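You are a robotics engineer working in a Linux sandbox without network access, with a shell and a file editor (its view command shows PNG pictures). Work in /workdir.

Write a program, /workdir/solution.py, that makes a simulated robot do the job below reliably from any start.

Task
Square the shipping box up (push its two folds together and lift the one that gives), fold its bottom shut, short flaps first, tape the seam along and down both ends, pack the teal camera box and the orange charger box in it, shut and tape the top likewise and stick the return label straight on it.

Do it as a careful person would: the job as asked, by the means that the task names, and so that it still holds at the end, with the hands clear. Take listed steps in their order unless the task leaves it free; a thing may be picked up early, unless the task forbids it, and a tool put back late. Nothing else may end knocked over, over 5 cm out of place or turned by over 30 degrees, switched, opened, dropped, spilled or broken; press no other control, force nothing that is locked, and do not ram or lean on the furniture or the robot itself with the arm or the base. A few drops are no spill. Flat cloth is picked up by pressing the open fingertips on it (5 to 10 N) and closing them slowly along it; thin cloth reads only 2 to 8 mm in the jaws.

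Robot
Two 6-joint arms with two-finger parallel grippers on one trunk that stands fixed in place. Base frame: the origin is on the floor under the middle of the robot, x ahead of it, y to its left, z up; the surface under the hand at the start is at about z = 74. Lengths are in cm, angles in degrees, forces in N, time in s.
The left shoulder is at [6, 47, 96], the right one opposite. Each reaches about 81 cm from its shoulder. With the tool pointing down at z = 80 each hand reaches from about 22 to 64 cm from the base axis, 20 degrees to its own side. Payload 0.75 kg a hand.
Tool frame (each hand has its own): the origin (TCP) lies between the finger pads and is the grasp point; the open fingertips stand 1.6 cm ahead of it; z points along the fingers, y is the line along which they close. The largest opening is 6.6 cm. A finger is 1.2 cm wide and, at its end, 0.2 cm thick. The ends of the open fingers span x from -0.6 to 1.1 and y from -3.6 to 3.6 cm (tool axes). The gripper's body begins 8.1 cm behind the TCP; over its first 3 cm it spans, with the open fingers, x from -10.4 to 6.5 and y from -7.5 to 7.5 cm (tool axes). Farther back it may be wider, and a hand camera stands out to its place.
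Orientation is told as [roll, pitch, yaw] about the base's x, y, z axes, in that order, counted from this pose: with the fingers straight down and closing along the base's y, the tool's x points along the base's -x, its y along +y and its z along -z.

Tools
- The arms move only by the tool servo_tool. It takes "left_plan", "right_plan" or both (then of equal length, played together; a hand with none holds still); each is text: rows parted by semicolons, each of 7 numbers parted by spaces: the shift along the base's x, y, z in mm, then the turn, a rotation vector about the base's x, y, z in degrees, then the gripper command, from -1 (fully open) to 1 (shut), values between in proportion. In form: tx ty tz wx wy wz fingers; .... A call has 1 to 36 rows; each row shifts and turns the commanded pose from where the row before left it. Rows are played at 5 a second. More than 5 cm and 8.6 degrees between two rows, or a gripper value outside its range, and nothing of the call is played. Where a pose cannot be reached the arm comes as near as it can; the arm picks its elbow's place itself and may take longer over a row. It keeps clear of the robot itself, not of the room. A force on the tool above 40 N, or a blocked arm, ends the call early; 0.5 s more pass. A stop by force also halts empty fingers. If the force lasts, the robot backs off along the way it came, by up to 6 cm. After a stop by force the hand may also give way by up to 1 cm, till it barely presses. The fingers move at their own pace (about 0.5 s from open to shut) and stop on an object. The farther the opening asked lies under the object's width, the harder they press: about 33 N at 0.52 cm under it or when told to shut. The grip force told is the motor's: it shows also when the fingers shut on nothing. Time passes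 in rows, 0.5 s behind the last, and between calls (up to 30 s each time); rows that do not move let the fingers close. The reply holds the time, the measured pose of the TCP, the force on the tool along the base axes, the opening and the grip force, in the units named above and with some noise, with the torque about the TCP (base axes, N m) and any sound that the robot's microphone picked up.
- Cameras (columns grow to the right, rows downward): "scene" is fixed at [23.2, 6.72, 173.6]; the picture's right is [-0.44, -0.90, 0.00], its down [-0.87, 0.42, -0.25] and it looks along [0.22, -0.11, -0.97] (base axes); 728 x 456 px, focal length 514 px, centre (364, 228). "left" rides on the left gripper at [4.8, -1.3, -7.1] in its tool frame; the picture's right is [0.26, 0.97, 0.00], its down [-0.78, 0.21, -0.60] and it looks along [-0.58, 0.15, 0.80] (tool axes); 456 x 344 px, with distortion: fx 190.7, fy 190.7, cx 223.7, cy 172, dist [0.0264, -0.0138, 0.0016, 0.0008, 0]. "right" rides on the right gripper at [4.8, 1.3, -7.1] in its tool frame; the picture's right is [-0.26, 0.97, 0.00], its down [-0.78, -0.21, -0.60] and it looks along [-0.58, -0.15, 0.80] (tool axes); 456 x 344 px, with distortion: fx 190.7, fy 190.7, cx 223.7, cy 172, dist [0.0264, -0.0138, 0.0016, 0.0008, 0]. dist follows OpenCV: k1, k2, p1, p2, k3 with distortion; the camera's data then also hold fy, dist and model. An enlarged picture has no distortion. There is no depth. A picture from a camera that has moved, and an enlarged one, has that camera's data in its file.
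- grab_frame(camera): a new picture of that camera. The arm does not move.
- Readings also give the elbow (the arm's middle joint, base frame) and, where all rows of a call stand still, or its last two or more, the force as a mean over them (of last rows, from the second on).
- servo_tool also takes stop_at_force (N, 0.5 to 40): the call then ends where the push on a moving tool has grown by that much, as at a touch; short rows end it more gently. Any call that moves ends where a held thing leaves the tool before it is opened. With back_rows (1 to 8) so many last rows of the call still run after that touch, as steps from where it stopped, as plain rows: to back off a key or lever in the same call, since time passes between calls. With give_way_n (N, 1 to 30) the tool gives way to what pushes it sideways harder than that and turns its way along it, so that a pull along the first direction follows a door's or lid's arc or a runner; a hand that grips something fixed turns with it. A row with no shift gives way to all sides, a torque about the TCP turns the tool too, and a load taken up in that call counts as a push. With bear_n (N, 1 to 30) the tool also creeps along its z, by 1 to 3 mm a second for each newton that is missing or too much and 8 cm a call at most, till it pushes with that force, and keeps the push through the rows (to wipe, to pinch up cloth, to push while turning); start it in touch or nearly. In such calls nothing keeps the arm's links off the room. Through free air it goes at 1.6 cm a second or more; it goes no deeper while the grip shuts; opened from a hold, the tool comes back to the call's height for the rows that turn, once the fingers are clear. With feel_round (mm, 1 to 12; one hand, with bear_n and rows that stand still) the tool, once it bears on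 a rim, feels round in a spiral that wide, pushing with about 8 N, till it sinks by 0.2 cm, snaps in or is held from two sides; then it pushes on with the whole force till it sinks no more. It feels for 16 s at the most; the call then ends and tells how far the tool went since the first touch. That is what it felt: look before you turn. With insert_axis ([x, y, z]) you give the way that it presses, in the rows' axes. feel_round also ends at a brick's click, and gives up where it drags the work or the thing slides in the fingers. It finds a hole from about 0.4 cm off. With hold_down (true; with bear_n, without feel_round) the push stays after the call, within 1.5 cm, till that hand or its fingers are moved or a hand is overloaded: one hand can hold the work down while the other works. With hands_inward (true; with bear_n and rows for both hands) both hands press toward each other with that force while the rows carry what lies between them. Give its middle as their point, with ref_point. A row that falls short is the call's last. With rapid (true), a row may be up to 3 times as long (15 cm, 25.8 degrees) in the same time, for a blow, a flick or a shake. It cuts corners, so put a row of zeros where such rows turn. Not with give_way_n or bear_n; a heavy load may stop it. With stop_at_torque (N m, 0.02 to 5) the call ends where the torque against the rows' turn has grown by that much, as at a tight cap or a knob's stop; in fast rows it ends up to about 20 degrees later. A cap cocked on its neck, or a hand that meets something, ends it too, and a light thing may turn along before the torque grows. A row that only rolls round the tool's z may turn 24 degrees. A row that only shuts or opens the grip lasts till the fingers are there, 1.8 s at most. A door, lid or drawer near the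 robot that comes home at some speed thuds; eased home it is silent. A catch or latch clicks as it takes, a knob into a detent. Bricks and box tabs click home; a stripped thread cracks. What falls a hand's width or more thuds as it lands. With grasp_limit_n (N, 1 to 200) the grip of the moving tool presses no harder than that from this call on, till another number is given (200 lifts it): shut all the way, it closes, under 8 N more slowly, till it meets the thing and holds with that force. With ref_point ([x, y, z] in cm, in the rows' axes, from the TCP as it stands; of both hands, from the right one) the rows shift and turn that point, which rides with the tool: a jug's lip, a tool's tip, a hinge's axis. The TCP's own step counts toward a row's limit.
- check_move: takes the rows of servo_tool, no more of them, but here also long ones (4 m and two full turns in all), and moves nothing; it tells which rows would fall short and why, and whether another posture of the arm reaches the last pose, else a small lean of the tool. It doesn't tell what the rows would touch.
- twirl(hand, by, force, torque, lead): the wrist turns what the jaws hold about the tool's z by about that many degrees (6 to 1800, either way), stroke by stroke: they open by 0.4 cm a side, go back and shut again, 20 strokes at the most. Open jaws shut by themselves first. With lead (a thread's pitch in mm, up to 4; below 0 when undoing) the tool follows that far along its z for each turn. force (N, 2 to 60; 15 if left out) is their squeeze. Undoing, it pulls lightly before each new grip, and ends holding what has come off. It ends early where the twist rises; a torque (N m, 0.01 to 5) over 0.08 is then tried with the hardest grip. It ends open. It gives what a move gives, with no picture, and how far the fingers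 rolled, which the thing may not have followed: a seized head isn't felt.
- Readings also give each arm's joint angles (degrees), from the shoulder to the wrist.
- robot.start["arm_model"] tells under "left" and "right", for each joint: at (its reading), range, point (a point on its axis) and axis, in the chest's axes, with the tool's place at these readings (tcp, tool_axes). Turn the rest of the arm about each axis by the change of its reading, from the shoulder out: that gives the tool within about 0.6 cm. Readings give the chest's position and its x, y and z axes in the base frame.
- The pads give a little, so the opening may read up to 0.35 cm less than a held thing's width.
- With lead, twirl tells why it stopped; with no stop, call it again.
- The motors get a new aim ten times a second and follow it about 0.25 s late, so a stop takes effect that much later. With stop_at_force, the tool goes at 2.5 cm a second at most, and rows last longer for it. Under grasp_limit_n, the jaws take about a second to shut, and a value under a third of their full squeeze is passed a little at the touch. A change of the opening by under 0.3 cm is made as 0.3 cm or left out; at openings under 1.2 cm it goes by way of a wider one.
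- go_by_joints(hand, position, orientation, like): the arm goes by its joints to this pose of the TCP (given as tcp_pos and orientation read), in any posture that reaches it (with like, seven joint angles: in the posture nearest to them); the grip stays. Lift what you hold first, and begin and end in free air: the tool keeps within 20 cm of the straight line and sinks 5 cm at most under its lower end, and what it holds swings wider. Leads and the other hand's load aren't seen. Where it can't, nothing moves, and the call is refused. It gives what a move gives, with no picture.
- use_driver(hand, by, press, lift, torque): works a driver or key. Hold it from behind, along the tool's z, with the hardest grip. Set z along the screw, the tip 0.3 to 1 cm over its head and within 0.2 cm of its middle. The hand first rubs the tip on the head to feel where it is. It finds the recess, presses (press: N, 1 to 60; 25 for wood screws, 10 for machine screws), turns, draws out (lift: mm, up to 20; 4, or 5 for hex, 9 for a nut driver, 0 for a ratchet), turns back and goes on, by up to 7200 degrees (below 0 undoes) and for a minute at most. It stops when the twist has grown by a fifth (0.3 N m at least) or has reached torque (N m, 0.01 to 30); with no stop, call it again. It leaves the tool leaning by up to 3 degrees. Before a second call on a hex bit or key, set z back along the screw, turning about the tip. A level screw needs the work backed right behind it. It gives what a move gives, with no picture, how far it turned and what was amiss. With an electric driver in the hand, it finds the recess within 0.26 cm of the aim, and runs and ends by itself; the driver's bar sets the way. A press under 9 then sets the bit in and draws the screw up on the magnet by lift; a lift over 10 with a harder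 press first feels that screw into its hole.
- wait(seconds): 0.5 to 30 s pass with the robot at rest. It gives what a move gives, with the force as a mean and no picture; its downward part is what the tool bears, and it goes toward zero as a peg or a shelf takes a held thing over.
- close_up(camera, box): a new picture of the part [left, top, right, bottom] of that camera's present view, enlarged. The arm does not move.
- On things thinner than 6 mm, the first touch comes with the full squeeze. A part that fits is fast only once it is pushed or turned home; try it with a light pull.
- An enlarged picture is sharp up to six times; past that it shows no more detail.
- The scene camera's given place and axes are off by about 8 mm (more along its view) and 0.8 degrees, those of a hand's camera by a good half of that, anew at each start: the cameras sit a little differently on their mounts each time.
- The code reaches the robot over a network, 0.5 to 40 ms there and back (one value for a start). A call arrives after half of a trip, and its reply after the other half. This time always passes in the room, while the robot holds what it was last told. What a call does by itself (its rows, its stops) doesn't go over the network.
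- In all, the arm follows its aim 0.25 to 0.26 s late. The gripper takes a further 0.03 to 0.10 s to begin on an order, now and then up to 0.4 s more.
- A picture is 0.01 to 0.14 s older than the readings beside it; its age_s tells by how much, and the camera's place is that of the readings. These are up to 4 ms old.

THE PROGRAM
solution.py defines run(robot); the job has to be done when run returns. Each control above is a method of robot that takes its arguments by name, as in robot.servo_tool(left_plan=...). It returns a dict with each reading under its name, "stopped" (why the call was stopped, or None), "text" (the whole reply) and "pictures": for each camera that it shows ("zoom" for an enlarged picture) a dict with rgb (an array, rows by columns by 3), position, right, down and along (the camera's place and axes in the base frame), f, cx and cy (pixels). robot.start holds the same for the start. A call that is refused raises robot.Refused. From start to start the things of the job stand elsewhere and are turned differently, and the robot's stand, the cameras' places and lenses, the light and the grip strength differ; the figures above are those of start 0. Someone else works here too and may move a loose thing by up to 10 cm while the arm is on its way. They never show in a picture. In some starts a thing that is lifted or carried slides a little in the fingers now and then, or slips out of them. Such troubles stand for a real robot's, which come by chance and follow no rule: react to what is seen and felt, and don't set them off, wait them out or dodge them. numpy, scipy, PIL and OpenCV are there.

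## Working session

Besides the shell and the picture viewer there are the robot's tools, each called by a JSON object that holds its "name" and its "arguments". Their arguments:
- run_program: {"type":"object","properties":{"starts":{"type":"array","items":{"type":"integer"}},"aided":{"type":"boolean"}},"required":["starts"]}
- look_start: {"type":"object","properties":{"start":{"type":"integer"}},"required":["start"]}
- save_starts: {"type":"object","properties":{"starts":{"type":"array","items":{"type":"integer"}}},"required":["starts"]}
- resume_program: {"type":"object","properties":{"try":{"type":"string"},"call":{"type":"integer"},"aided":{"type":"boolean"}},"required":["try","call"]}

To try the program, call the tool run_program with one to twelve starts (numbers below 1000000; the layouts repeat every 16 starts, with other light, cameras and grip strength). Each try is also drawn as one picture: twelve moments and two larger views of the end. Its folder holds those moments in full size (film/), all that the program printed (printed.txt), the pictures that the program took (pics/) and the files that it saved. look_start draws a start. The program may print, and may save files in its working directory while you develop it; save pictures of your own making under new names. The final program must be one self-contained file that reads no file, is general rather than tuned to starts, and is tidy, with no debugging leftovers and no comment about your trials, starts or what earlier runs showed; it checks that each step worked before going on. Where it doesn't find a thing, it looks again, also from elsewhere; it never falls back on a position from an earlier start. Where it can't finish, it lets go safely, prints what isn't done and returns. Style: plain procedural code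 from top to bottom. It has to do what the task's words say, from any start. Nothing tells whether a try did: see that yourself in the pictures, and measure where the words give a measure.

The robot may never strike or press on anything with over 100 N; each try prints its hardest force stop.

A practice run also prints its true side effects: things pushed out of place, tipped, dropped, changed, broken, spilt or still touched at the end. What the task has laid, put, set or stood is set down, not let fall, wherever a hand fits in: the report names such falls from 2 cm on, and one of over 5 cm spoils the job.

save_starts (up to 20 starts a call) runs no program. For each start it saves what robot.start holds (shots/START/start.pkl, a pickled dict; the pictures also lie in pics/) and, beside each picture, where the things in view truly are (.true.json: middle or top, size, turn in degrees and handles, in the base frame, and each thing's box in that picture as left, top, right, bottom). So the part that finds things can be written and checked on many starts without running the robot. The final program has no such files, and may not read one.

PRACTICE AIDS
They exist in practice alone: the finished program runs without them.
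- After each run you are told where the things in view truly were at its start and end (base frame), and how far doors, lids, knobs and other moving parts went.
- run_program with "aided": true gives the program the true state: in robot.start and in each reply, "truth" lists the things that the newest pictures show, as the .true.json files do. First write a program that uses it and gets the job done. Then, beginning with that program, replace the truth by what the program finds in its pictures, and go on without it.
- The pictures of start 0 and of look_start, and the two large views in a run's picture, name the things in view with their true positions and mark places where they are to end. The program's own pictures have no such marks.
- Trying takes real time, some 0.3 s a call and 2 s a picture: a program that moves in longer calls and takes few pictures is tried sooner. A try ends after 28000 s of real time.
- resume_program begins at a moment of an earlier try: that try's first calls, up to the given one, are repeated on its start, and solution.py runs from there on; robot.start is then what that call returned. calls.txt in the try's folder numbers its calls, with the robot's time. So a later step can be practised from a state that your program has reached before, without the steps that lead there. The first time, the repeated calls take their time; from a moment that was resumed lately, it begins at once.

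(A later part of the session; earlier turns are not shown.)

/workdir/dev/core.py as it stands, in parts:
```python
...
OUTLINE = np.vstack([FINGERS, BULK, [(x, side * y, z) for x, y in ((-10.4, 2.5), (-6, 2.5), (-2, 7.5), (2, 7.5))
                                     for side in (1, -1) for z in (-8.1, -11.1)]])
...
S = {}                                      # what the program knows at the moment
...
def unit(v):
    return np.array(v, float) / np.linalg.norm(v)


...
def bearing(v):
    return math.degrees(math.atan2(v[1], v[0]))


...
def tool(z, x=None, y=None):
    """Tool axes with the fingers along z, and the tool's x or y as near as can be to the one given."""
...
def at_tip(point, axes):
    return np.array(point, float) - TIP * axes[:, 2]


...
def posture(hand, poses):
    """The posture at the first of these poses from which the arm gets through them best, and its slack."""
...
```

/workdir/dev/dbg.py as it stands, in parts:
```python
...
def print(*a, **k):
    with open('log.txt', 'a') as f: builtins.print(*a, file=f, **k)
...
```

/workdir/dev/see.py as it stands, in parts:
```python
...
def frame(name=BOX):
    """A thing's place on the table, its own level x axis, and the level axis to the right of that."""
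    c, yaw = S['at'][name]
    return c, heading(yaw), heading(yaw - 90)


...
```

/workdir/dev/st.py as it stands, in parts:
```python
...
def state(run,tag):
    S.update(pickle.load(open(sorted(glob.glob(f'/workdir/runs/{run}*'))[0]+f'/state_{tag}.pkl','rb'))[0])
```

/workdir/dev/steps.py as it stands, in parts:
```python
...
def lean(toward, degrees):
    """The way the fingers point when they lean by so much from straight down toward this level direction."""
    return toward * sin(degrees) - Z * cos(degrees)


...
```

```bash
cd /workdir; cat t tt gg e s d build.py | head -150; ls runs 2>/dev/null | tail -12; ls
```

```text
#!/usr/bin/env python3
"""t RUN from to : trace of calls"""
import sys,json,glob,numpy as np
d=sorted(glob.glob(f'/workdir/runs/{sys.argv[1].rstrip(chr(47))}*'))[0]; a,b=int(sys.argv[2]),int(sys.argv[3]); hands=sys.argv[4] if len(sys.argv)>4 else 'lr'
f=lambda v,n=1:' '.join(f'{x:.{n}f}' for x in v); last={}
for l in open(d+'/data.jsonl'):
    j=json.loads(l)
    if a<=j['n']<=b:
        r=j['r']; s=f"{j['n']} {j['by'].split('/')[-1][-22:]}"
        for h in ('left','right'):
            if h[0] in hands and (j['goal'][h],j['push'][h],r[h+'_width'])!=last.get(h):
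                s+=f" |{h[0].upper()} p={f(j['pose'][h])} e={f(np.array(j['pose'][h])-j['goal'][h][0])} F={f(r[h+'_contact_force'],0)} w={r[h+'_width']}"
            last[h]=(j['goal'][h],j['push'][h],r[h+'_width'])
        T={t['name']:t for t in r.get('truth',[])}; ab={'left':'L','right':'R','front':'F','back':'K','wall':'w','top':'t','bottom':'b','flap':''}
        t=T.get('shipping box'); x=(f"{f(t['centre'])} y{t['yaw']:.0f} t{t['tilt']} " if t else '')+' '.join(sorted(''.join(ab[w] for w in n.split()[2:])[::-1]+f"={t['now']:.0f}" for n,t in T.items() if 'now' in t and abs(t['now'])>=1.5 and 'back wall' not in n and 'right wall' not in n))
        if 'red tape gun' in T and 'g' in hands: t=T['red tape gun']; x+=f" G {f(t['centre'])} y{t['yaw']:.0f} t{t['tilt']}"
        print(s,r.get('heard') or '','||'+x if x!=last.get('x') else ''); last['x']=x
#!/usr/bin/env python3
"""tt RUN k : roller trace of the k-th tape_seam, in the box's axes (s, lateral, z)"""
import sys,json
exec(open('/workdir/dev/st.py').read())
d=sorted(glob.glob(f'/workdir/runs/{sys.argv[1].rstrip(chr(47))}*'))[0]; st,D=pickle.load(open(d+f'/state_tape_seam{sys.argv[2]}.pkl','rb')); S.update(st)
c,m,v=frame(); rim=S['box']['rim']+.2; B=np.array([m,v,Z]); f=lambda v,n=1:' '.join(f'{x:.{n}f}' for x in v); lo,hi=(list(map(int,sys.argv[3:]))+[0,99][len(sys.argv)-3:])
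w0=None; lastx=''
for l in open(d+'/data.jsonl'):
    j=json.loads(l)
    if j['n']<=D['n']: continue
    if 'tape_seam' not in j['by']: break
    r=S['now']=j['r']; pos,axes=pose('right'); gp,ga=map(np.array,j['goal']['right']); w0=w0 or r['right_width']
    if not lo<=j['n']-D['n']<=hi: continue
    T={t['name']:t for t in r.get('truth',[])}; t=T.get('shipping box'); x=f"{f(t['centre'])} y{t['yaw']:.0f} t{t['tilt']}" if t else ''
    g=T.get('red tape gun'); G=f(B@(np.array(g['centre'])-c-rim*Z)) if g else ''
    print(j['n']-D['n'],'goal',f(B@(gp+ga@NOSE-c-rim*Z)),'|at',f(B@(pos+axes@NOSE-c-rim*Z)),'|F',f(B@r['right_contact_force'],0),'tz %.2f'%(axes.T@r['right_wrist_torque'])[2],'w',r['right_width'],'|G',G,r.get('heard') or '',x if x!=lastx else ''); lastx=x
#!/usr/bin/env python3
"""gg RUN from to : the true gun in the right hand's axes"""
import sys,json
exec(open('/workdir/dev/st.py').read())
d=sorted(glob.glob(f'/workdir/runs/{sys.argv[1]}*'))[0]; f=lambda v,n=1:' '.join(f'{x:.{n}f}' for x in v)
k=sys.argv[2]; st,D=pickle.load(open(d+f'/state_tape_seam{k}.pkl','rb')); S.update(st); lo,hi=int(sys.argv[3]),int(sys.argv[4])
c,m,v=frame(); rim=S['box']['rim']+.2; B=np.array([m,v,Z])
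for l in open(d+'/data.jsonl'):
    j=json.loads(l); n=j['n']-D['n']
    if not lo<=n<=hi: continue
    r=S['now']=j['r']; pos,axes=pose('right'); T={t['name']:t for t in r.get('truth',[])}; g=T.get('red tape gun')
    if not g: continue
    cc,h=np.array(g['centre']),np.array(g['handles'][0]); dd=axes.T@(cc-h); box=T.get('shipping box')
    print(n,j['by'].split('/')[-1][-14:],'h',f(axes.T@(h-pos)),'d',f(dd),'swing %.0f pry %.0f'%(math.degrees(math.atan2(dd[2],-dd[0])),math.degrees(math.asin(dd[1]/np.linalg.norm(dd)))),'w',r['right_width'],'tz %.2f'%(axes.T@r['right_wrist_torque'])[2],'| d in box',f(B@(cc-h)),'y%.0f t%s'%(g['yaw'],g['tilt']),r.get('heard') or '')
#!/bin/bash
# e RUN : troubles only
for d in /workdir/runs/$1*; do echo "== $(basename $d) $(grep -h '^MARK end\|^MARK crash' $d/log.txt)"; grep -hE "Trouble|>>|tape [01]|label_on|GAVE|MISS|still|REFUSED|Error" $d/log.txt $d/printed.txt | grep -vE "heard: snap(, rip)* @ tape|heard: (rip, )*snap(, rip)* @ tape|still tape d" | sed 's/(the readings.*@/@/; s/shipping //; s/; the commanded pose.*@/ @/; s/the force on the tool passed its limit/force/; s/ | T.*//' | grep -v "^Trouble: stopped" | cut -c1-130 | tr '\n' ';' ; echo; done
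#!/bin/bash
# s RUN [n] : short logs
P="/workdir/runs/$1*"; [ -d /workdir/runs/$1 ] && P=/workdir/runs/${1%/}; for d in $P; do echo "== $(basename $d)"; cat $d/log.txt $d/printed.txt | grep -vE "room|^\[[0-9]{2}\] saw|saw (teal|orange|return).* [0-9]+ q=0.[3-9]|^File|^mark|^real|^table" | sed 's/shipping //; s/ tilt=/ t/; s/ yaw=/ y/; s/ w[KR]=[0-9]*//g; s/(the readings.*//' | cut -c1-${3:-135} | tail -${2:-12}; done
#!/bin/bash
cd /workdir; python3 dry.py "$@" | sed 's/drag_flat: L table [-0-9.]*;//; s/let_go: L table [-0-9.]*;//; s/push_folds: L table [-0-9.]*;//; s/fold_short_flaps: . other arm [12][.0-9]*;\?//g; s/  */ /g; s/^\(== [0-9]* t=[0-9]*\).*/\1/' | tr '\n' ' ' | sed 's/==/\n/g'; echo
#!/usr/bin/env python3
"""build.py exp.py [try tag]  -> solution.py = libs + dbg + exp ; prints try and call for resume_program"""
import sys,re,pickle,glob,os
exp=open(sys.argv[1]).read(); res='None'
if len(sys.argv)>2:
    d=sorted(glob.glob(f'runs/{sys.argv[2]}*'))[0]; f=os.path.abspath(f"{d}/state_{sys.argv[3] if len(sys.argv)>3 else 'end'}.pkl")
    print('RESUME',d.split('/')[1],'call',pickle.load(open(f,'rb'))[1]['n']); res=repr(f)
libs=re.search(r'#LIBS (.*)',exp); libs=libs.group(1).split() if libs else ['core','vision','fit','see','steps','job']
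open('solution.py','w').write("\n\n".join(open(f'dev/{l}.py').read() for l in libs+['dbg'])+'\nRESUME='+res+'\nRESUME_AT='+repr(sys.argv[3] if len(sys.argv)>3 else None)+'\n'+exp)
compile(open('solution.py').read(),'solution.py','exec')
122_start24
122_start25
122_start28
122_start31
122_start36
122_start48
123_start19
123_start24
123_start25
123_start33
123_start38
123_start45
bak
bk
build.py
crop
d
dev
dry.py
e
gg
l
m
mont.py
pics
runs
s
shots
solution.py
start0
t
tt
```

```bash
cd /workdir; ./t 123_start25 255 267 lr | cut -c1-260
```

```text
255 touch:1225 |L p=35.4 -13.6 86.0 e=0.1 -0.4 -0.1 F=-6 8 1 w=6.6 |R p=32.2 -20.9 76.9 e=0.2 0.1 0.0 F=-4 -3 6 w=0.0  ||41.1 -11.7 74.2 y-89 t0 bK=-72 wL=2
256 touch:1225 |R p=32.2 -21.0 76.7 e=0.3 -0.0 -0.0 F=-3 -3 6 w=0.0  
257 touch:1225 |R p=32.2 -20.9 76.4 e=0.3 0.0 -0.0 F=-3 -2 6 w=0.0  
258 touch:1225 |R p=32.3 -20.9 76.3 e=0.4 0.0 0.1 F=-6 -3 9 w=0.0  ||41.2 -11.6 74.3 y-89 t0 bK=-72 wL=2
259 touch:1225 |R p=32.4 -20.9 76.2 e=0.4 0.0 0.3 F=-5 -5 10 w=0.0  ||41.3 -11.4 74.5 y-89 t2 bK=-72 wL=2
260 touch:1225 |R p=32.5 -20.8 76.1 e=0.5 0.1 0.5 F=-8 -6 16 w=0.0  ||41.3 -11.2 74.6 y-88 t2 bK=-71 wL=2
261 touch:1225 |R p=32.3 -20.9 76.1 e=0.4 -0.0 -0.0 F=5 4 -10 w=0.0  ||41.3 -11.2 74.4 y-88 t1 bK=-71 wL=2
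262 crack_walls:1226 |R p=32.2 -21.1 76.0 e=0.2 -0.1 -0.1 F=2 4 24 w=0.0  ||41.2 -11.2 74.3 y-87 t1 bK=-70 wL=2
263 crack_walls:1227 |L p=35.1 -17.7 80.5 e=0.3 0.4 -0.7 F=11 -16 -5 w=6.0  ||41.1 -11.1 74.3 y-87 t1 bK=-70 wL=2
264 pinch:1228 |L p=35.9 -17.7 80.7 e=1.1 0.5 -0.5 F=13 -20 0 w=0.32  ||41.0 -11.1 74.2 y-87 t0 bK=-88 wL=2
265 crack_walls:1229 |L p=35.6 -17.2 81.4 e=0.3 -3.7 -11.1 F=-8 12 1 w=0.32  ||40.4 -10.5 74.2 y-85 t0 bK=-89 wL=5
266 let_go:409 |L p=36.1 -14.2 94.0 e=0.5 -0.5 1.0 F=0 -2 -7 w=1.8 |R p=31.9 -22.4 89.7 e=1.8 1.3 1.9 F=0 -1 -4 w=0.0  ||40.9 -10.4 74.2 y-86 t0 bK=-83 wL=2
267 park:378 |L p=44.3 29.0 121.6 e=0.4 -0.4 2.1 F=9 -3 5 w=1.8 |R p=49.2 -28.7 134.8 e=1.5 1.5 1.9 F=0 -2 -3 w=0.0  ||40.9 -10.4 74.2 y-86 t0 
```

```bash
cd /workdir; ./s 123_start25/ 60 170; ls runs/123_start25 runs/123_start25/film; ./t 123_start25 244 255 lr | cut -c1-220
```

```text
== 123_start25
MARK survey 0 t=0
[102] saw slr 36.3 -10.8 96 q=0.30/0.95 w3 f0 0 0 0 | T c=36.7 -11.5 74.2 y-85 t0
MARK loosen_creases 102 t=173
[137] saw sr 39.1 -11.2 96 q=0.29/0.78 w3 f0 0 3 0 | T c=39.7 -11.8 74.2 y-85 t0 wL=2
[145] saw slr 39.3 -11.0 96 q=0.31/0.90 w3 f0 0 -3 0 | T c=39.8 -11.7 74.2 y-85 t0
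[180] saw sr 40.0 -10.9 93 q=0.29/0.77 w3 f0 0 3 0 | T c=40.6 -11.6 74.2 y-87 t0 wL=2
[210] saw slr 41.3 -10.7 98 q=0.30/0.98 w3 f0 0 -75 0 | T c=41.9 -11.3 74.2 y-82 t0 bK=-72 tK=-1
MARK square_up 210 t=315
[246] saw slr 40.6 -11.0 91 q=0.30/0.91 w3 f0 0 -75 0 | T c=41.1 -11.7 74.2 y-89 t0 bK=-72 tK=-1
[265] >> stopped in row 7 (left hand): the force on the tool passed its limit at 40 N 
Trouble: stopped in row 7 (left hand): the force on the tool passed its limit at 40 N 
[273] saw slr 40.6 -9.6 95 q=0.29/0.93 w3 f0 0 -81 0 | T c=40.9 -10.4 74.2 y-86 t0 bK=-83 tK=-1
[310] saw slr 39.9 -11.8 94 q=0.32/0.93 w3 f0 0 -84 0 | T c=40.4 -12.5 74.2 y-86 t0 bK=-83 wL=2
[327] >> stopped in row 8 (left hand): the force on the tool passed its limit at 40 N 
Trouble: stopped in row 8 (left hand): the force on the tool passed its limit at 40 N 
[335] saw slr 39.5 -10.6 95 q=0.31/0.92 w3 f0 0 -84 0 | T c=39.9 -11.4 74.2 y-85 t0 bK=-83
[352] >> stopped in row 7 (left hand): the force on the tool passed its limit at 40 N 
Trouble: stopped in row 7 (left hand): the force on the tool passed its limit at 40 N 
[360] saw slr 38.9 -9.9 97 q=0.31/0.92 w3 f0 0 -84 0 | T c=39.4 -10.6 74.2 y-84 t0 bK=-83
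[397] saw slr 40.2 -11.3 90 q=0.31/0.92 w3 f0 0 -84 0 | T c=40.7 -12.1 74.2 y-91 t0 bK=-83
[414] >> stopped in row 8 (left hand): the force on the tool passed its limit at 40 N 
Trouble: stopped in row 8 (left hand): the force on the tool passed its limit at 40 N 
GAVE UP square_up
MARK end 414 t=624
runs/123_start25:
calls.txt
cameras.pkl
data.jsonl
film
film.png
log.txt
p0002_zs.pkl
p0002_zs.png
p0006_zl.pkl
p0006_zl.png
p0007_zr.pkl
p0007_zr.png
p0010_zl.pkl
p0010_zl.png
p0011_zr.pkl
p0011_zr.png
p0014_zl.pkl
p0014_zl.png
p0015_zr.pkl
p0015_zr.png
p0018_zl.pkl
p0018_zl.png
p0019_zr.pkl
p0019_zr.png
p0022_zl.pkl
p0022_zl.png
p0023_zr.pkl
p0023_zr.png
p0026_zl.pkl
p0026_zl.png
p0027_zr.pkl
p0027_zr.png
p0034_zs.pkl
p0034_zs.png
p0035_zl.pkl
p0035_zl.png
p0036_zs.pkl
p0036_zs.png
p0037_zr.pkl
p0037_zr.png
p0040_zs.pkl
p0040_zs.png
p0041_zl.pkl
p0041_zl.png
p0046_zs.pkl
p0046_zs.png
p0047_zl.pkl
p0047_zl.png
p0064_zs.pkl
p0064_zs.png
p0065_zl.pkl
p0065_zl.png
p0068_zs.pkl
p0068_zs.png
p0069_zl.pkl
p0069_zl.png
p0076_zs.pkl
p0076_zs.png
p0077_zl.pkl
p0077_zl.png
p0095_zs.pkl
p0095_zs.png
p0096_zl.pkl
p0096_zl.png
p0100_zs.pkl
p0100_zs.png
p0101_zl.pkl
p0101_zl.png
p0102_zr.pkl
p0102_zr.png
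p0107_zs.pkl
p0107_zs.png
p0136_zs.pkl
p0136_zs.png
p0137_zr.pkl
p0137_zr.png
p0143_zs.pkl
p0143_zs.png
p0144_zl.pkl
p0144_zl.png
p0145_zr.pkl
p0145_zr.png
p0150_zs.pkl
p0150_zs.png
p0179_zs.pkl
p0179_zs.png
p0180_zr.pkl
p0180_zr.png
p0208_zs.pkl
p0208_zs.png
p0209_zl.pkl
p0209_zl.png
p0210_zr.pkl
p0210_zr.png
p0215_zs.pkl
p0215_zs.png
p0244_zs.pkl
p0244_zs.png
p0245_zl.pkl
p0245_zl.png
p0246_zr.pkl
p0246_zr.png
p0253_zs.pkl
p0253_zs.png
p0271_zs.pkl
p0271_zs.png
p0272_zl.pkl
p0272_zl.png
p0273_zr.pkl
p0273_zr.png
p0278_zs.pkl
p0278_zs.png
p0308_zs.pkl
p0308_zs.png
p0309_zl.pkl
p0309_zl.png
p0310_zr.pkl
p0310_zr.png
p0315_zs.pkl
p0315_zs.png
p0333_zs.pkl
p0333_zs.png
p0334_zl.pkl
p0334_zl.png
p0335_zr.pkl
p0335_zr.png
p0340_zs.pkl
p0340_zs.png
p0358_zs.pkl
p0358_zs.png
p0359_zl.pkl
p0359_zl.png
p0360_zr.pkl
p0360_zr.png
p0365_zs.pkl
p0365_zs.png
p0395_zs.pkl
p0395_zs.png
p0396_zl.pkl
p0396_zl.png
p0397_zr.pkl
p0397_zr.png
p0402_zs.pkl
p0402_zs.png
pics
printed.txt
solution.py
state_bend_back_flap1.pkl
state_crack_walls1.pkl
state_crack_walls2.pkl
state_crack_walls3.pkl
state_crack_walls4.pkl
state_drag_flat1.pkl
state_drag_flat2.pkl
state_drag_flat3.pkl
state_drag_flat4.pkl
state_drag_flat5.pkl
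state_end.pkl
state_loosen_creases.pkl
state_make_room.pkl
state_set_aside1.pkl
state_set_aside2.pkl
state_square_up.pkl
state_survey.pkl

runs/123_start25/film:
00_0s.png
01_32s.png
02_69s.png
03_103s.png
04_137s.png
05_179s.png
06_212s.png
07_267s.png
08_332s.png
09_414s.png
10_519s.png
11_631s.png
247 swing:1222 |L p=32.5 26.4 114.7 e=-0.1 -0.2 -0.8 F=-3 -0 -2 w=6.6 |R p=49.4 -34.2 127.3 e=-0.1 -0.1 0.1 F=5 0 3 w=6.6  ||41.1 -11.7 74.2 y-89 t0 
248 swing:1222  
249 swing:1222 |R p=48.3 -32.0 133.0 e=-0.3 -0.2 0.3 F=0 -1 -3 w=6.6  
250 swing:1222 |L p=45.8 28.9 122.5 e=0.1 0.1 -0.8 F=-3 2 -1 w=6.6  
251 ready:1222 |L p=35.2 -13.5 86.0 e=-0.0 -0.3 -0.2 F=-10 15 2 w=6.6 |R p=29.3 -20.9 88.7 e=-0.1 0.1 0.1 F=1 1 2 w=6.6  ||41.1 -11.7 74.2 y-89 t0 bK=-72 wL=2
252 trim:1222  
254 crack_walls:1224 |R p=32.0 -20.9 77.1 e=0.1 0.1 -0.1 F=-5 -3 6 w=0.0  
255 touch:1225 |R p=32.2 -20.9 76.9 e=0.2 0.1 0.0 F=-4 -3 6 w=0.0  
```

```bash
cd /workdir; cat dev/st.py; cat > /tmp/a.py <<'E'
exec(open('/workdir/dev/st.py').read())
for run,tag in (('123_start25','crack_walls1'),('123_start25','crack_walls2'),('122_start25','crack_walls1'),('122_start24','crack_walls1')):
    try: state(run,tag)
    except Exception as e: print(run,e); continue
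    c,u,v=frame(); print(run,c,bearing(u),S['near'],S['offset']['right'].round(1), S['foot'](-11))
    for back in (8.3,9.3):
      pin = c - 8.8 * u - back * v
      for aside,slant in ((.3, 42), (.6, 42), (1, 46), (1, 42), (1.5,52),(1.5,48),(1.5, 42), (1, 36), (1.5, 35), (.3,34),(.6,36),(.6,32)):
        axes=tool(lean(unit(v + aside * u), slant), x=-u)
        way=[(at_tip(pin + off, axes), axes) for off in (13 * Z - 2.5 * v, 5 * Z - 2.2 * v, 1.6 * Z, .4 * Z)]
        edge=((way[-1][0]+OUTLINE[40:]@axes.T-c)@v).max()
        print('  ',back,aside,slant,'edge %.1f'%edge,'all %.1f'%posture('right',way)[1],'each',[round(posture('right',[w,w])[1],1) for w in way])
E
python3 /tmp/a.py
```

```text
"""offline state loader"""
import sys,glob,pickle
for _f in ('core','vision','fit','see','steps','job'): exec(open(f'/workdir/dev/{_f}.py').read())
np.set_printoptions(precision=1,suppress=True,linewidth=200)
def state(run,tag):
    S.update(pickle.load(open(sorted(glob.glob(f'/workdir/runs/{run}*'))[0]+f'/state_{tag}.pkl','rb'))[0])
123_start25 [ 40.6 -11.   74.4] 91.34097987765819 22.10000000000001 [-0.5 -0.5  0.4  3.6  0.1  3.7] 55.14525821497176
   8.3 0.3 42 edge -8.6 all -7.3 each [np.float64(25.8), np.float64(-7.3), np.float64(5.0), np.float64(4.9)]
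   8.3 0.6 42 edge -7.5 all -3.6 each [np.float64(27.0), np.float64(-3.6), np.float64(8.6), np.float64(8.4)]
   8.3 1 46 edge -6.6 all -0.2 each [np.float64(23.7), np.float64(-0.2), np.float64(12.6), np.float64(12.4)]
   8.3 1 42 edge -6.1 all 2.3 each [np.float64(29.5), np.float64(2.3), np.float64(13.8), np.float64(13.6)]
   8.3 1.5 52 edge -5.7 all 4.6 each [np.float64(24.2), np.float64(4.6), np.float64(17.4), np.float64(17.3)]
   8.3 1.5 48 edge -5.3 all 5.0 each [np.float64(27.8), np.float64(5.0), np.float64(17.8), np.float64(17.7)]
   8.3 1.5 42 edge -4.7 all 8.7 each [np.float64(25.8), np.float64(8.7), np.float64(19.2), np.float64(19.0)]
   8.3 1 36 edge -5.3 all -22.6 each [np.float64(35.6), np.float64(9.0), np.float64(16.3), np.float64(16.2)]
   8.3 1.5 35 edge -4.0 all 1.3 each [np.float64(36.8), np.float64(16.0), np.float64(21.7), np.float64(21.6)]
   8.3 0.3 34 edge -7.0 all 2.5 each [np.float64(37.0), np.float64(2.7), np.float64(9.7), np.float64(9.5)]
   8.3 0.6 36 edge -6.5 all 3.4 each [np.float64(35.6), np.float64(3.6), np.float64(11.6), np.float64(11.4)]
   8.3 0.6 32 edge -5.8 all 8.1 each [np.float64(39.8), np.float64(8.6), np.float64(14.0), np.float64(13.9)]
   9.3 0.3 42 edge -9.6 all -12.3 each [np.float64(25.8), np.float64(-12.3), np.float64(-1.0), np.float64(-1.2)]
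   9.3 0.6 42 edge -8.5 all -8.6 each [np.float64(27.0), np.float64(-8.6), np.float64(2.5), np.float64(2.3)]
   9.3 1 46 edge -7.6 all -6.2 each [np.float64(23.5), np.float64(-6.2), np.float64(6.5), np.float64(6.3)]
   9.3 1 42 edge -7.1 all -2.7 each [np.float64(29.5), np.float64(-2.7), np.float64(7.8), np.float64(7.6)]
   9.3 1.5 52 edge -6.7 all -1.5 each [np.float64(19.3), np.float64(-1.5), np.float64(11.4), np.float64(11.2)]
   9.3 1.5 48 edge -6.3 all -1.1 each [np.float64(23.9), np.float64(-1.1), np.float64(11.8), np.float64(11.6)]
   9.3 1.5 42 edge -5.7 all 3.7 each [np.float64(24.1), np.float64(3.7), np.float64(13.1), np.float64(13.0)]
   9.3 1 36 edge -6.3 all -41.9 each [np.float64(34.3), np.float64(4.0), np.float64(10.3), np.float64(10.1)]
   9.3 1.5 35 edge -5.0 all -5.0 each [np.float64(35.4), np.float64(11.0), np.float64(15.7), np.float64(15.5)]
   9.3 0.3 34 edge -8.0 all -2.7 each [np.float64(37.0), np.float64(-2.3), np.float64(3.7), np.float64(3.5)]
   9.3 0.6 36 edge -7.5 all -1.6 each [np.float64(35.6), np.float64(-1.4), np.float64(5.5), np.float64(5.3)]
   9.3 0.6 32 edge -6.8 all 3.1 each [np.float64(38.7), np.float64(3.6), np.float64(8.0), np.float64(7.8)]
123_start25 [ 39.9 -11.8  74.4] 94.15902012234183 22.10000000000001 [-0.5 -0.5  0.4  3.6  0.1  3.7] 55.14525821497176
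   8.3 0.3 42 edge -8.6 all -7.8 each [np.float64(25.8), np.float64(-7.8), np.float64(4.3), np.float64(4.1)]
   8.3 0.6 42 edge -7.5 all -3.6 each [np.float64(27.0), np.float64(-3.6), np.float64(8.5), np.float64(8.3)]
   8.3 1 46 edge -6.6 all 0.7 each [np.float64(24.4), np.float64(0.7), np.float64(13.4), np.float64(13.3)]
   8.3 1 42 edge -6.1 all 2.9 each [np.float64(29.1), np.float64(2.9), np.float64(14.5), np.float64(14.3)]
   8.3 1.5 52 edge -5.7 all 6.0 each [np.float64(24.2), np.float64(6.0), np.float64(18.9), np.float64(18.7)]
   8.3 1.5 48 edge -5.3 all 6.3 each [np.float64(26.5), np.float64(6.3), np.float64(19.1), np.float64(18.9)]
   8.3 1.5 42 edge -4.7 all 9.6 each [np.float64(30.3), np.float64(9.6), np.float64(20.2), np.float64(20.1)]
   8.3 1 36 edge -5.3 all -41.8 each [np.float64(8.6), np.float64(9.5), np.float64(16.8), np.float64(16.7)]
   8.3 1.5 35 edge -4.0 all 12.2 each [np.float64(35.2), np.float64(16.6), np.float64(22.4), np.float64(22.3)]
   8.3 0.3 34 edge -7.0 all 2.2 each [np.float64(37.1), np.float64(2.2), np.float64(8.9), np.float64(8.7)]
   8.3 0.6 36 edge -6.5 all 3.5 each [np.float64(34.3), np.float64(3.5), np.float64(11.4), np.float64(11.2)]
   8.3 0.6 32 edge -5.8 all 5.5 each [np.float64(37.2), np.float64(8.4), np.float64(13.7), np.float64(13.5)]
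   9.3 0.3 42 edge -9.6 all -12.8 each [np.float64(25.9), np.float64(-12.8), np.float64(-1.7), np.float64(-1.9)]
   9.3 0.6 42 edge -8.5 all -8.6 each [np.float64(27.1), np.float64(-8.6), np.float64(2.4), np.float64(2.2)]
   9.3 1 46 edge -7.6 all -5.3 each [np.float64(23.6), np.float64(-5.3), np.float64(7.4), np.float64(7.2)]
   9.3 1 42 edge -7.1 all -2.1 each [np.float64(27.7), np.float64(-2.1), np.float64(8.5), np.float64(8.3)]
   9.3 1.5 52 edge -6.7 all -0.0 each [np.float64(20.4), np.float64(-0.0), np.float64(12.8), np.float64(12.7)]
   9.3 1.5 48 edge -6.3 all 0.3 each [np.float64(24.1), np.float64(0.3), np.float64(13.1), np.float64(12.9)]
   9.3 1.5 42 edge -5.7 all 4.6 each [np.float64(28.7), np.float64(4.6), np.float64(14.2), np.float64(14.0)]
   9.3 1 36 edge -6.3 all -27.3 each [np.float64(32.1), np.float64(4.5), np.float64(10.8), np.float64(10.6)]
   9.3 1.5 35 edge -5.0 all 8.7 each [np.float64(33.6), np.float64(11.7), np.float64(16.4), np.float64(16.3)]
   9.3 0.3 34 edge -8.0 all -3.1 each [np.float64(37.1), np.float64(-2.8), np.float64(2.9), np.float64(2.7)]
   9.3 0.6 36 edge -7.5 all -1.5 each [np.float64(33.0), np.float64(-1.5), np.float64(5.3), np.float64(5.1)]
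   9.3 0.6 32 edge -6.8 all 3.1 each [np.float64(36.0), np.float64(3.4), np.float64(7.7), np.float64(7.5)]
122_start25 [ 40.6 -11.1  74.3] 91.15902012234181 22.10000000000001 [-0.5 -0.4  0.3  3.6  0.1  3.7] 55.165107173467426
   8.3 0.3 42 edge -8.6 all -7.6 each [np.float64(25.5), np.float64(-7.6), np.float64(4.8), np.float64(4.6)]
   8.3 0.6 42 edge -7.5 all -4.0 each [np.float64(26.7), np.float64(-4.0), np.float64(8.3), np.float64(8.1)]
   8.3 1 46 edge -6.6 all -0.5 each [np.float64(23.3), np.float64(-0.5), np.float64(12.2), np.float64(12.1)]
   8.3 1 42 edge -6.1 all 1.9 each [np.float64(29.2), np.float64(1.9), np.float64(13.5), np.float64(13.3)]
   8.3 1.5 52 edge -5.7 all 4.2 each [np.float64(23.8), np.float64(4.2), np.float64(17.1), np.float64(16.9)]
   8.3 1.5 48 edge -5.3 all 4.6 each [np.float64(27.6), np.float64(4.6), np.float64(17.4), np.float64(17.3)]
   8.3 1.5 42 edge -4.7 all 8.2 each [np.float64(24.9), np.float64(8.2), np.float64(18.8), np.float64(18.7)]
   8.3 1 36 edge -5.3 all -29.1 each [np.float64(35.4), np.float64(8.6), np.float64(16.0), np.float64(15.9)]
   8.3 1.5 35 edge -4.0 all 0.5 each [np.float64(36.6), np.float64(15.5), np.float64(21.4), np.float64(21.2)]
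   8.3 0.3 34 edge -7.0 all 2.2 each [np.float64(36.7), np.float64(2.4), np.float64(9.4), np.float64(9.3)]
   8.3 0.6 36 edge -6.5 all 3.0 each [np.float64(35.3), np.float64(3.2), np.float64(11.3), np.float64(11.1)]
   8.3 0.6 32 edge -5.8 all 7.7 each [np.float64(39.7), np.float64(8.2), np.float64(13.7), np.float64(13.6)]
   9.3 0.3 42 edge -9.6 all -12.6 each [np.float64(25.5), np.float64(-12.6), np.float64(-1.3), np.float64(-1.4)]
   9.3 0.6 42 edge -8.5 all -9.0 each [np.float64(26.7), np.float64(-9.0), np.float64(2.2), np.float64(2.0)]
   9.3 1 46 edge -7.6 all -6.6 each [np.float64(23.2), np.float64(-6.6), np.float64(6.2), np.float64(6.0)]
   9.3 1 42 edge -7.1 all -3.1 each [np.float64(29.2), np.float64(-3.1), np.float64(7.4), np.float64(7.2)]
   9.3 1.5 52 edge -6.7 all -1.9 each [np.float64(18.8), np.float64(-1.9), np.float64(11.0), np.float64(10.8)]
   9.3 1.5 48 edge -6.3 all -1.4 each [np.float64(23.6), np.float64(-1.4), np.float64(11.4), np.float64(11.2)]
   9.3 1.5 42 edge -5.7 all 3.2 each [np.float64(23.1), np.float64(3.2), np.float64(12.8), np.float64(12.6)]
   9.3 1 36 edge -6.3 all -37.7 each [np.float64(34.1), np.float64(3.6), np.float64(10.0), np.float64(9.8)]
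   9.3 1.5 35 edge -5.0 all -5.8 each [np.float64(35.2), np.float64(10.5), np.float64(15.3), np.float64(15.2)]
   9.3 0.3 34 edge -8.0 all -3.1 each [np.float64(36.7), np.float64(-2.6), np.float64(3.4), np.float64(3.2)]
   9.3 0.6 36 edge -7.5 all -2.0 each [np.float64(35.3), np.float64(-1.8), np.float64(5.2), np.float64(5.1)]
   9.3 0.6 32 edge -6.8 all 2.7 each [np.float64(38.6), np.float64(3.2), np.float64(7.7), np.float64(7.5)]
122_start24 [ 39.6 -11.4  73.7] 98.38634004078061 22.10000000000001 [-0.8  0.4  0.   1.2  2.8 -5.4] 62.76855197077719
   8.3 0.3 42 edge -8.6 all -3.8 each [np.float64(23.5), np.float64(-3.8), np.float64(9.1), np.float64(9.0)]
   8.3 0.6 42 edge -7.5 all 0.5 each [np.float64(25.7), np.float64(0.5), np.float64(13.3), np.float64(13.3)]
   8.3 1 46 edge -6.6 all 5.0 each [np.float64(26.3), np.float64(5.0), np.float64(18.2), np.float64(18.3)]
   8.3 1 42 edge -6.1 all 6.8 each [np.float64(29.0), np.float64(6.8), np.float64(19.0), np.float64(19.0)]
   8.3 1.5 52 edge -5.7 all 10.8 each [np.float64(25.4), np.float64(10.8), np.float64(24.0), np.float64(24.2)]
   8.3 1.5 48 edge -5.3 all 10.6 each [np.float64(27.5), np.float64(10.6), np.float64(24.0), np.float64(24.1)]
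   8.3 1.5 42 edge -4.7 all 13.8 each [np.float64(19.5), np.float64(13.8), np.float64(24.4), np.float64(24.6)]
   8.3 1 36 edge -5.3 all -5.2 each [np.float64(33.3), np.float64(12.6), np.float64(20.6), np.float64(20.8)]
   8.3 1.5 35 edge -4.0 all 19.6 each [np.float64(35.6), np.float64(19.6), np.float64(25.5), np.float64(25.8)]
   8.3 0.3 34 edge -7.0 all -0.3 each [np.float64(35.8), np.float64(4.5), np.float64(13.5), np.float64(13.4)]
   8.3 0.6 36 edge -6.5 all -7.0 each [np.float64(33.3), np.float64(6.9), np.float64(16.0), np.float64(15.9)]
   8.3 0.6 32 edge -5.8 all -11.7 each [np.float64(36.2), np.float64(11.6), np.float64(18.2), np.float64(18.1)]
   9.3 0.3 42 edge -9.6 all -9.7 each [np.float64(23.5), np.float64(-9.7), np.float64(3.1), np.float64(3.0)]
   9.3 0.6 42 edge -8.5 all -4.9 each [np.float64(25.6), np.float64(-4.9), np.float64(7.4), np.float64(7.3)]
   9.3 1 46 edge -7.6 all -0.9 each [np.float64(24.7), np.float64(-0.9), np.float64(12.3), np.float64(12.3)]
   9.3 1 42 edge -7.1 all 1.9 each [np.float64(27.4), np.float64(1.9), np.float64(13.1), np.float64(13.1)]
   9.3 1.5 52 edge -6.7 all 4.9 each [np.float64(23.6), np.float64(4.9), np.float64(18.2), np.float64(18.3)]
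   9.3 1.5 48 edge -6.3 all 4.8 each [np.float64(25.7), np.float64(4.8), np.float64(18.1), np.float64(18.2)]
   9.3 1.5 42 edge -5.7 all 8.9 each [np.float64(18.7), np.float64(8.9), np.float64(18.6), np.float64(18.7)]
   9.3 1 36 edge -6.3 all -13.6 each [np.float64(31.7), np.float64(7.8), np.float64(14.8), np.float64(14.9)]
   9.3 1.5 35 edge -5.0 all 14.7 each [np.float64(33.9), np.float64(14.7), np.float64(19.7), np.float64(20.0)]
   9.3 0.3 34 edge -8.0 all -0.9 each [np.float64(35.6), np.float64(-0.5), np.float64(7.5), np.float64(7.5)]
   9.3 0.6 36 edge -7.5 all -3.3 each [np.float64(31.8), np.float64(1.9), np.float64(10.1), np.float64(10.0)]
   9.3 0.6 32 edge -6.8 all -9.0 each [np.float64(34.8), np.float64(6.6), np.float64(12.3), np.float64(12.2)]
```

```bash
cd /workdir; cat dev/dbg.py dev/once.py
```

```text
# ---- development helpers
import json, pickle, os, builtins, time, sys, re, traceback
np.set_printoptions(precision=2, suppress=True, linewidth=200)
D = {'n': 0}
_m = re.search(r'start(\d+)', os.getcwd()); START = int(_m.group(1)) if _m else 0
def print(*a, **k):
    with open('log.txt', 'a') as f: builtins.print(*a, file=f, **k)
def f1(v, n=1): return ' '.join(f'{x:.{n}f}' for x in v)
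def where():
    skip = ('call', 'move', 'go', 'shift', 'set_grip', 'g', '<lambda>', '<listcomp>', '<genexpr>', 'where', 'attempt', 'run', 'exp', 'job', '<module>', 'glide')
    fr = [f for f in traceback.extract_stack() if f.filename == where.__code__.co_filename and f.name not in skip]
    return '/'.join(f.name for f in fr[1:4] or fr) + (':%d' % fr[min(len(fr)-1, 1)].lineno if fr else '')
_call = call
def call(name, **kw):
    try: r = _call(name, **kw)
    except Amiss as e:
        D['n'] += 1; print(f"[{D['n']}] REFUSED", name, str(e)[:100], where()); raise
    D['n'] += 1; D['heard'] = D.get('heard', '')+str(r.get('heard') or '')
    if 'truth' in r: D['truth'] = {t['name']: t for t in r['truth']}; D.setdefault('all', {}).update(D['truth'])
    if 'left_tcp_pos' in r:
        with open('data.jsonl', 'a') as f:
            f.write(json.dumps({'n': D['n'], 'name': name, 'by': where(), 'kw': {k: v for k, v in kw.items() if 'plan' not in k}, 'push': {h: np.array(S['push'][h]).tolist() for h in HANDS},
                                'pose': {h: pose(h)[0].tolist() for h in HANDS},
                                'goal': {h: [np.array(S['goal'][h][0]).tolist(), S['goal'][h][1].tolist()] for h in HANDS}, 'r': {k: v for k, v in r.items() if k not in ('pictures',)}})+'\n')
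        for l in r['text'].split('\n'):
            if l and not l.startswith(('left_', 'right_', 'left joints', 'right joints', 'chest', 'clock', 'stops so', 'heard: rip')): print(f"[{D['n']}] >>", l[:150], '@', where())
    if name == 'grab_frame': cv2.imwrite(f"p{D['n']:04d}_{kw['camera'][0]}.png", r['pictures'][kw['camera']]['rgb'][..., ::-1])
    return r
_look = look
def look(camera, point, radius):
    shot = _look(camera, point, radius)
    if shot:
        nm = f"p{D['n']:04d}_z{camera[0]}"; cv2.imwrite(nm+'.png', shot['rgb'][..., ::-1]); D['shots'] = D.get('shots', [])[-5:]+[nm]
        pickle.dump(({k: v for k, v in shot.items() if k != 'rgb'}, dict(truth=D.get('truth'), all=D.get('all'), tag=where(), point=point, S={k: S.get(k) for k in ('shoulder', 'offset', 'at', 'box', 'size', 'table', 'found', 'foot')})), open(nm+'.pkl', 'wb'))
        shot['name'] = nm
    return shot
def true_box():
    T = D.get('truth') or {}; s = ''
    if BOX in T:
        t = T[BOX]; s += f"c={f1(t['centre'])} yaw={t['yaw']:.0f} tilt={t['tilt']}"
    ab = {'left': 'L', 'right': 'R', 'front': 'F', 'back': 'K', 'wall': 'w', 'top': 't', 'bottom': 'b', 'flap': ''}
    return s+' '+' '.join(sorted((''.join(ab[w] for w in n.split()[2:])[::-1]+f"={t['now']:.0f}") for n, t in T.items() if 'now' in t and abs(t['now']) >= .5))
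def true_of(name):
    if name == BOX: return true_box()
    t = (D.get('truth') or {}).get({GUN: 'red tape gun'}.get(name, name))
    return t and f"{f1(t['centre'])} yaw={t['yaw']} tilt={t['tilt']}"
_locate = locate
def locate(*a, **k):
    r = D['located'] = _locate(*a, **k); return r
_find = find
def find(name, shots, *a, **k):
    ok = _find(name, shots, *a, **k); c, yaw, clear, seen = D['located']
    if ok: c, yaw = S['at'][name]; clear, seen = (x[0] for x in match(shots, shape_of(name), c, yaw, 2)[:2])
    b = S['box']
    print(f"[{D['n']}] {'saw' if ok else 'MISS'} {name.split()[0]} {''.join(s['camera'][0] for s in shots)} {f1(c[:2])} {yaw:.0f} q={clear:.2f}/{seen:.2f}", f"w{b['wall']:.0f} f{f1(b['flaps'], 0)}" if name == BOX else '', '| T', true_of(name))
    return ok
_still = still_there
def still_there(name, *cameras):
    c = S['at'][name][0]; D['located'] = None
    try: _still(name, *cameras)
    finally:
        if D['located']:
            h, _, clear, seen = D['located']
            if clear < ENOUGH[name]+.03 or np.linalg.norm(h-c) > .5: print(f"[{D['n']}] still {name.split()[0]} d={f1((h-c)[:2])} q={clear:.2f}/{seen:.2f}")
def show(hands=HANDS, tag=''):
    r = S['now']
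    for h in ([hands] if isinstance(hands, str) else hands):
        p, R = pose(h); c, Rc = S['goal'][h]
        print(f"[{D['n']}]{tag} {h[0].upper()} p={f1(p)} e={f1(p-c)} eR={f1(turn_between(Rc, R), 0)} F={f1(r[h+'_contact_force'], 0)} w={r[h+'_width']}")
def snap(cam='scene'): return call('grab_frame', camera=cam)['pictures'][cam]
def tr(tag=''): print(f"[{D['n']}] T{tag}", true_box())
def mark(tag='end', quiet=False):
    pickle.dump(({k: v for k, v in S.items() if k not in ('robot', 'cameras', 'now')} | {'now': {k: v for k, v in S['now'].items() if k not in ('pictures', 'truth')}}, D), open(f'state_{tag}.pkl', 'wb'))
    if not quiet: print('MARK', tag, D['n'], 't=%.0f' % S['now']['clock'])
def marked(name):
    f = globals()[name]
    def g(*a, **k):
        D['count'] = D.get('count', {}); D['count'][name] = D['count'].get(name, 0)+1
        mark(f"{name}{D['count'][name]}", True); return f(*a, **k)
    globals()[name] = g
for _n in ('drag_flat bend_back_flap crack_walls push_folds stand_up carry crease_short_flaps fold_short_flaps shut_bottom shut_top push_long_flap hold_seam take_gun tape_seam return_gun '
           'turn_over spread_long_flaps pack set_aside take_label stick_label tape').split(): marked(_n)
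_tape_seam = tape_seam
def tape_seam():
    D['heard'] = ''; ok = _tape_seam(); print(f"[{D['n']}] tape", ok, D['heard'].replace('rip', 'r').replace('snap', 'S').replace(', ', ''), 'grip %.0f' % S['now']['right_grasp_force']); return ok
_room = room_for
def room_for(*a, **k):
    r = _room(*a, **k); print('  room', f1(r[0][:2]), round(r[1])); return r
def init(robot):
    if RESUME:
        s, d = pickle.load(open(RESUME, 'rb')); S.update(s); D.update(d); S['robot'] = robot; S['cameras'] = pickle.load(open(D['cameras'], 'rb')); S['box'] = {'taped': False, 'passes': 0, **S['box']} if 'box' in S else None
    else:
        begin(robot); D['cameras'] = os.path.abspath('cameras.pkl'); pickle.dump(S['cameras'], open('cameras.pkl', 'wb')); D['truth'] = {t['name']: t for t in robot.start.get('truth', [])}
def job(first='survey', last='put_label', retry=4):
    names = [s.__name__ for s, _ in JOB]
    for step, _ in JOB[names.index(first):names.index(last)+1]:
        mark(step.__name__)
        if not retry: step()
        elif not attempt(step, retry): print('GAVE UP', step.__name__); break
        if step is survey: print('table %.2f near %.1f left %.1f foot %.1f' % (S['table'], S['near'], S['far left'], S['foot'](-10)))
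    mark('end'); attempt(let_go)
def run(robot):
    t = time.time()
    try: init(robot); exp(robot)
    except Exception:
        print('\n'.join(l.strip()[:150] for l in traceback.format_exc().split('\n')[-11:] if l.strip() and '^' not in l and '~' not in l)); mark('crash')
    print('real', round(time.time()-t))
    _call('close_up', camera='scene', box=[0, 0, 24, 15])
def shown(name):
    f = globals()[name]
    def g(*a, **k):
        r = f(*a, **k); print(f"[{D['n']}] {name}", r, D.get('located') and 'q=%.2f' % D['located'][2]); return r
    globals()[name] = g
shown('span_inside'); shown('label_waits'); shown('label_on_box')
def exp(robot):
    job(RESUME_AT or 'survey', retry=3)
```

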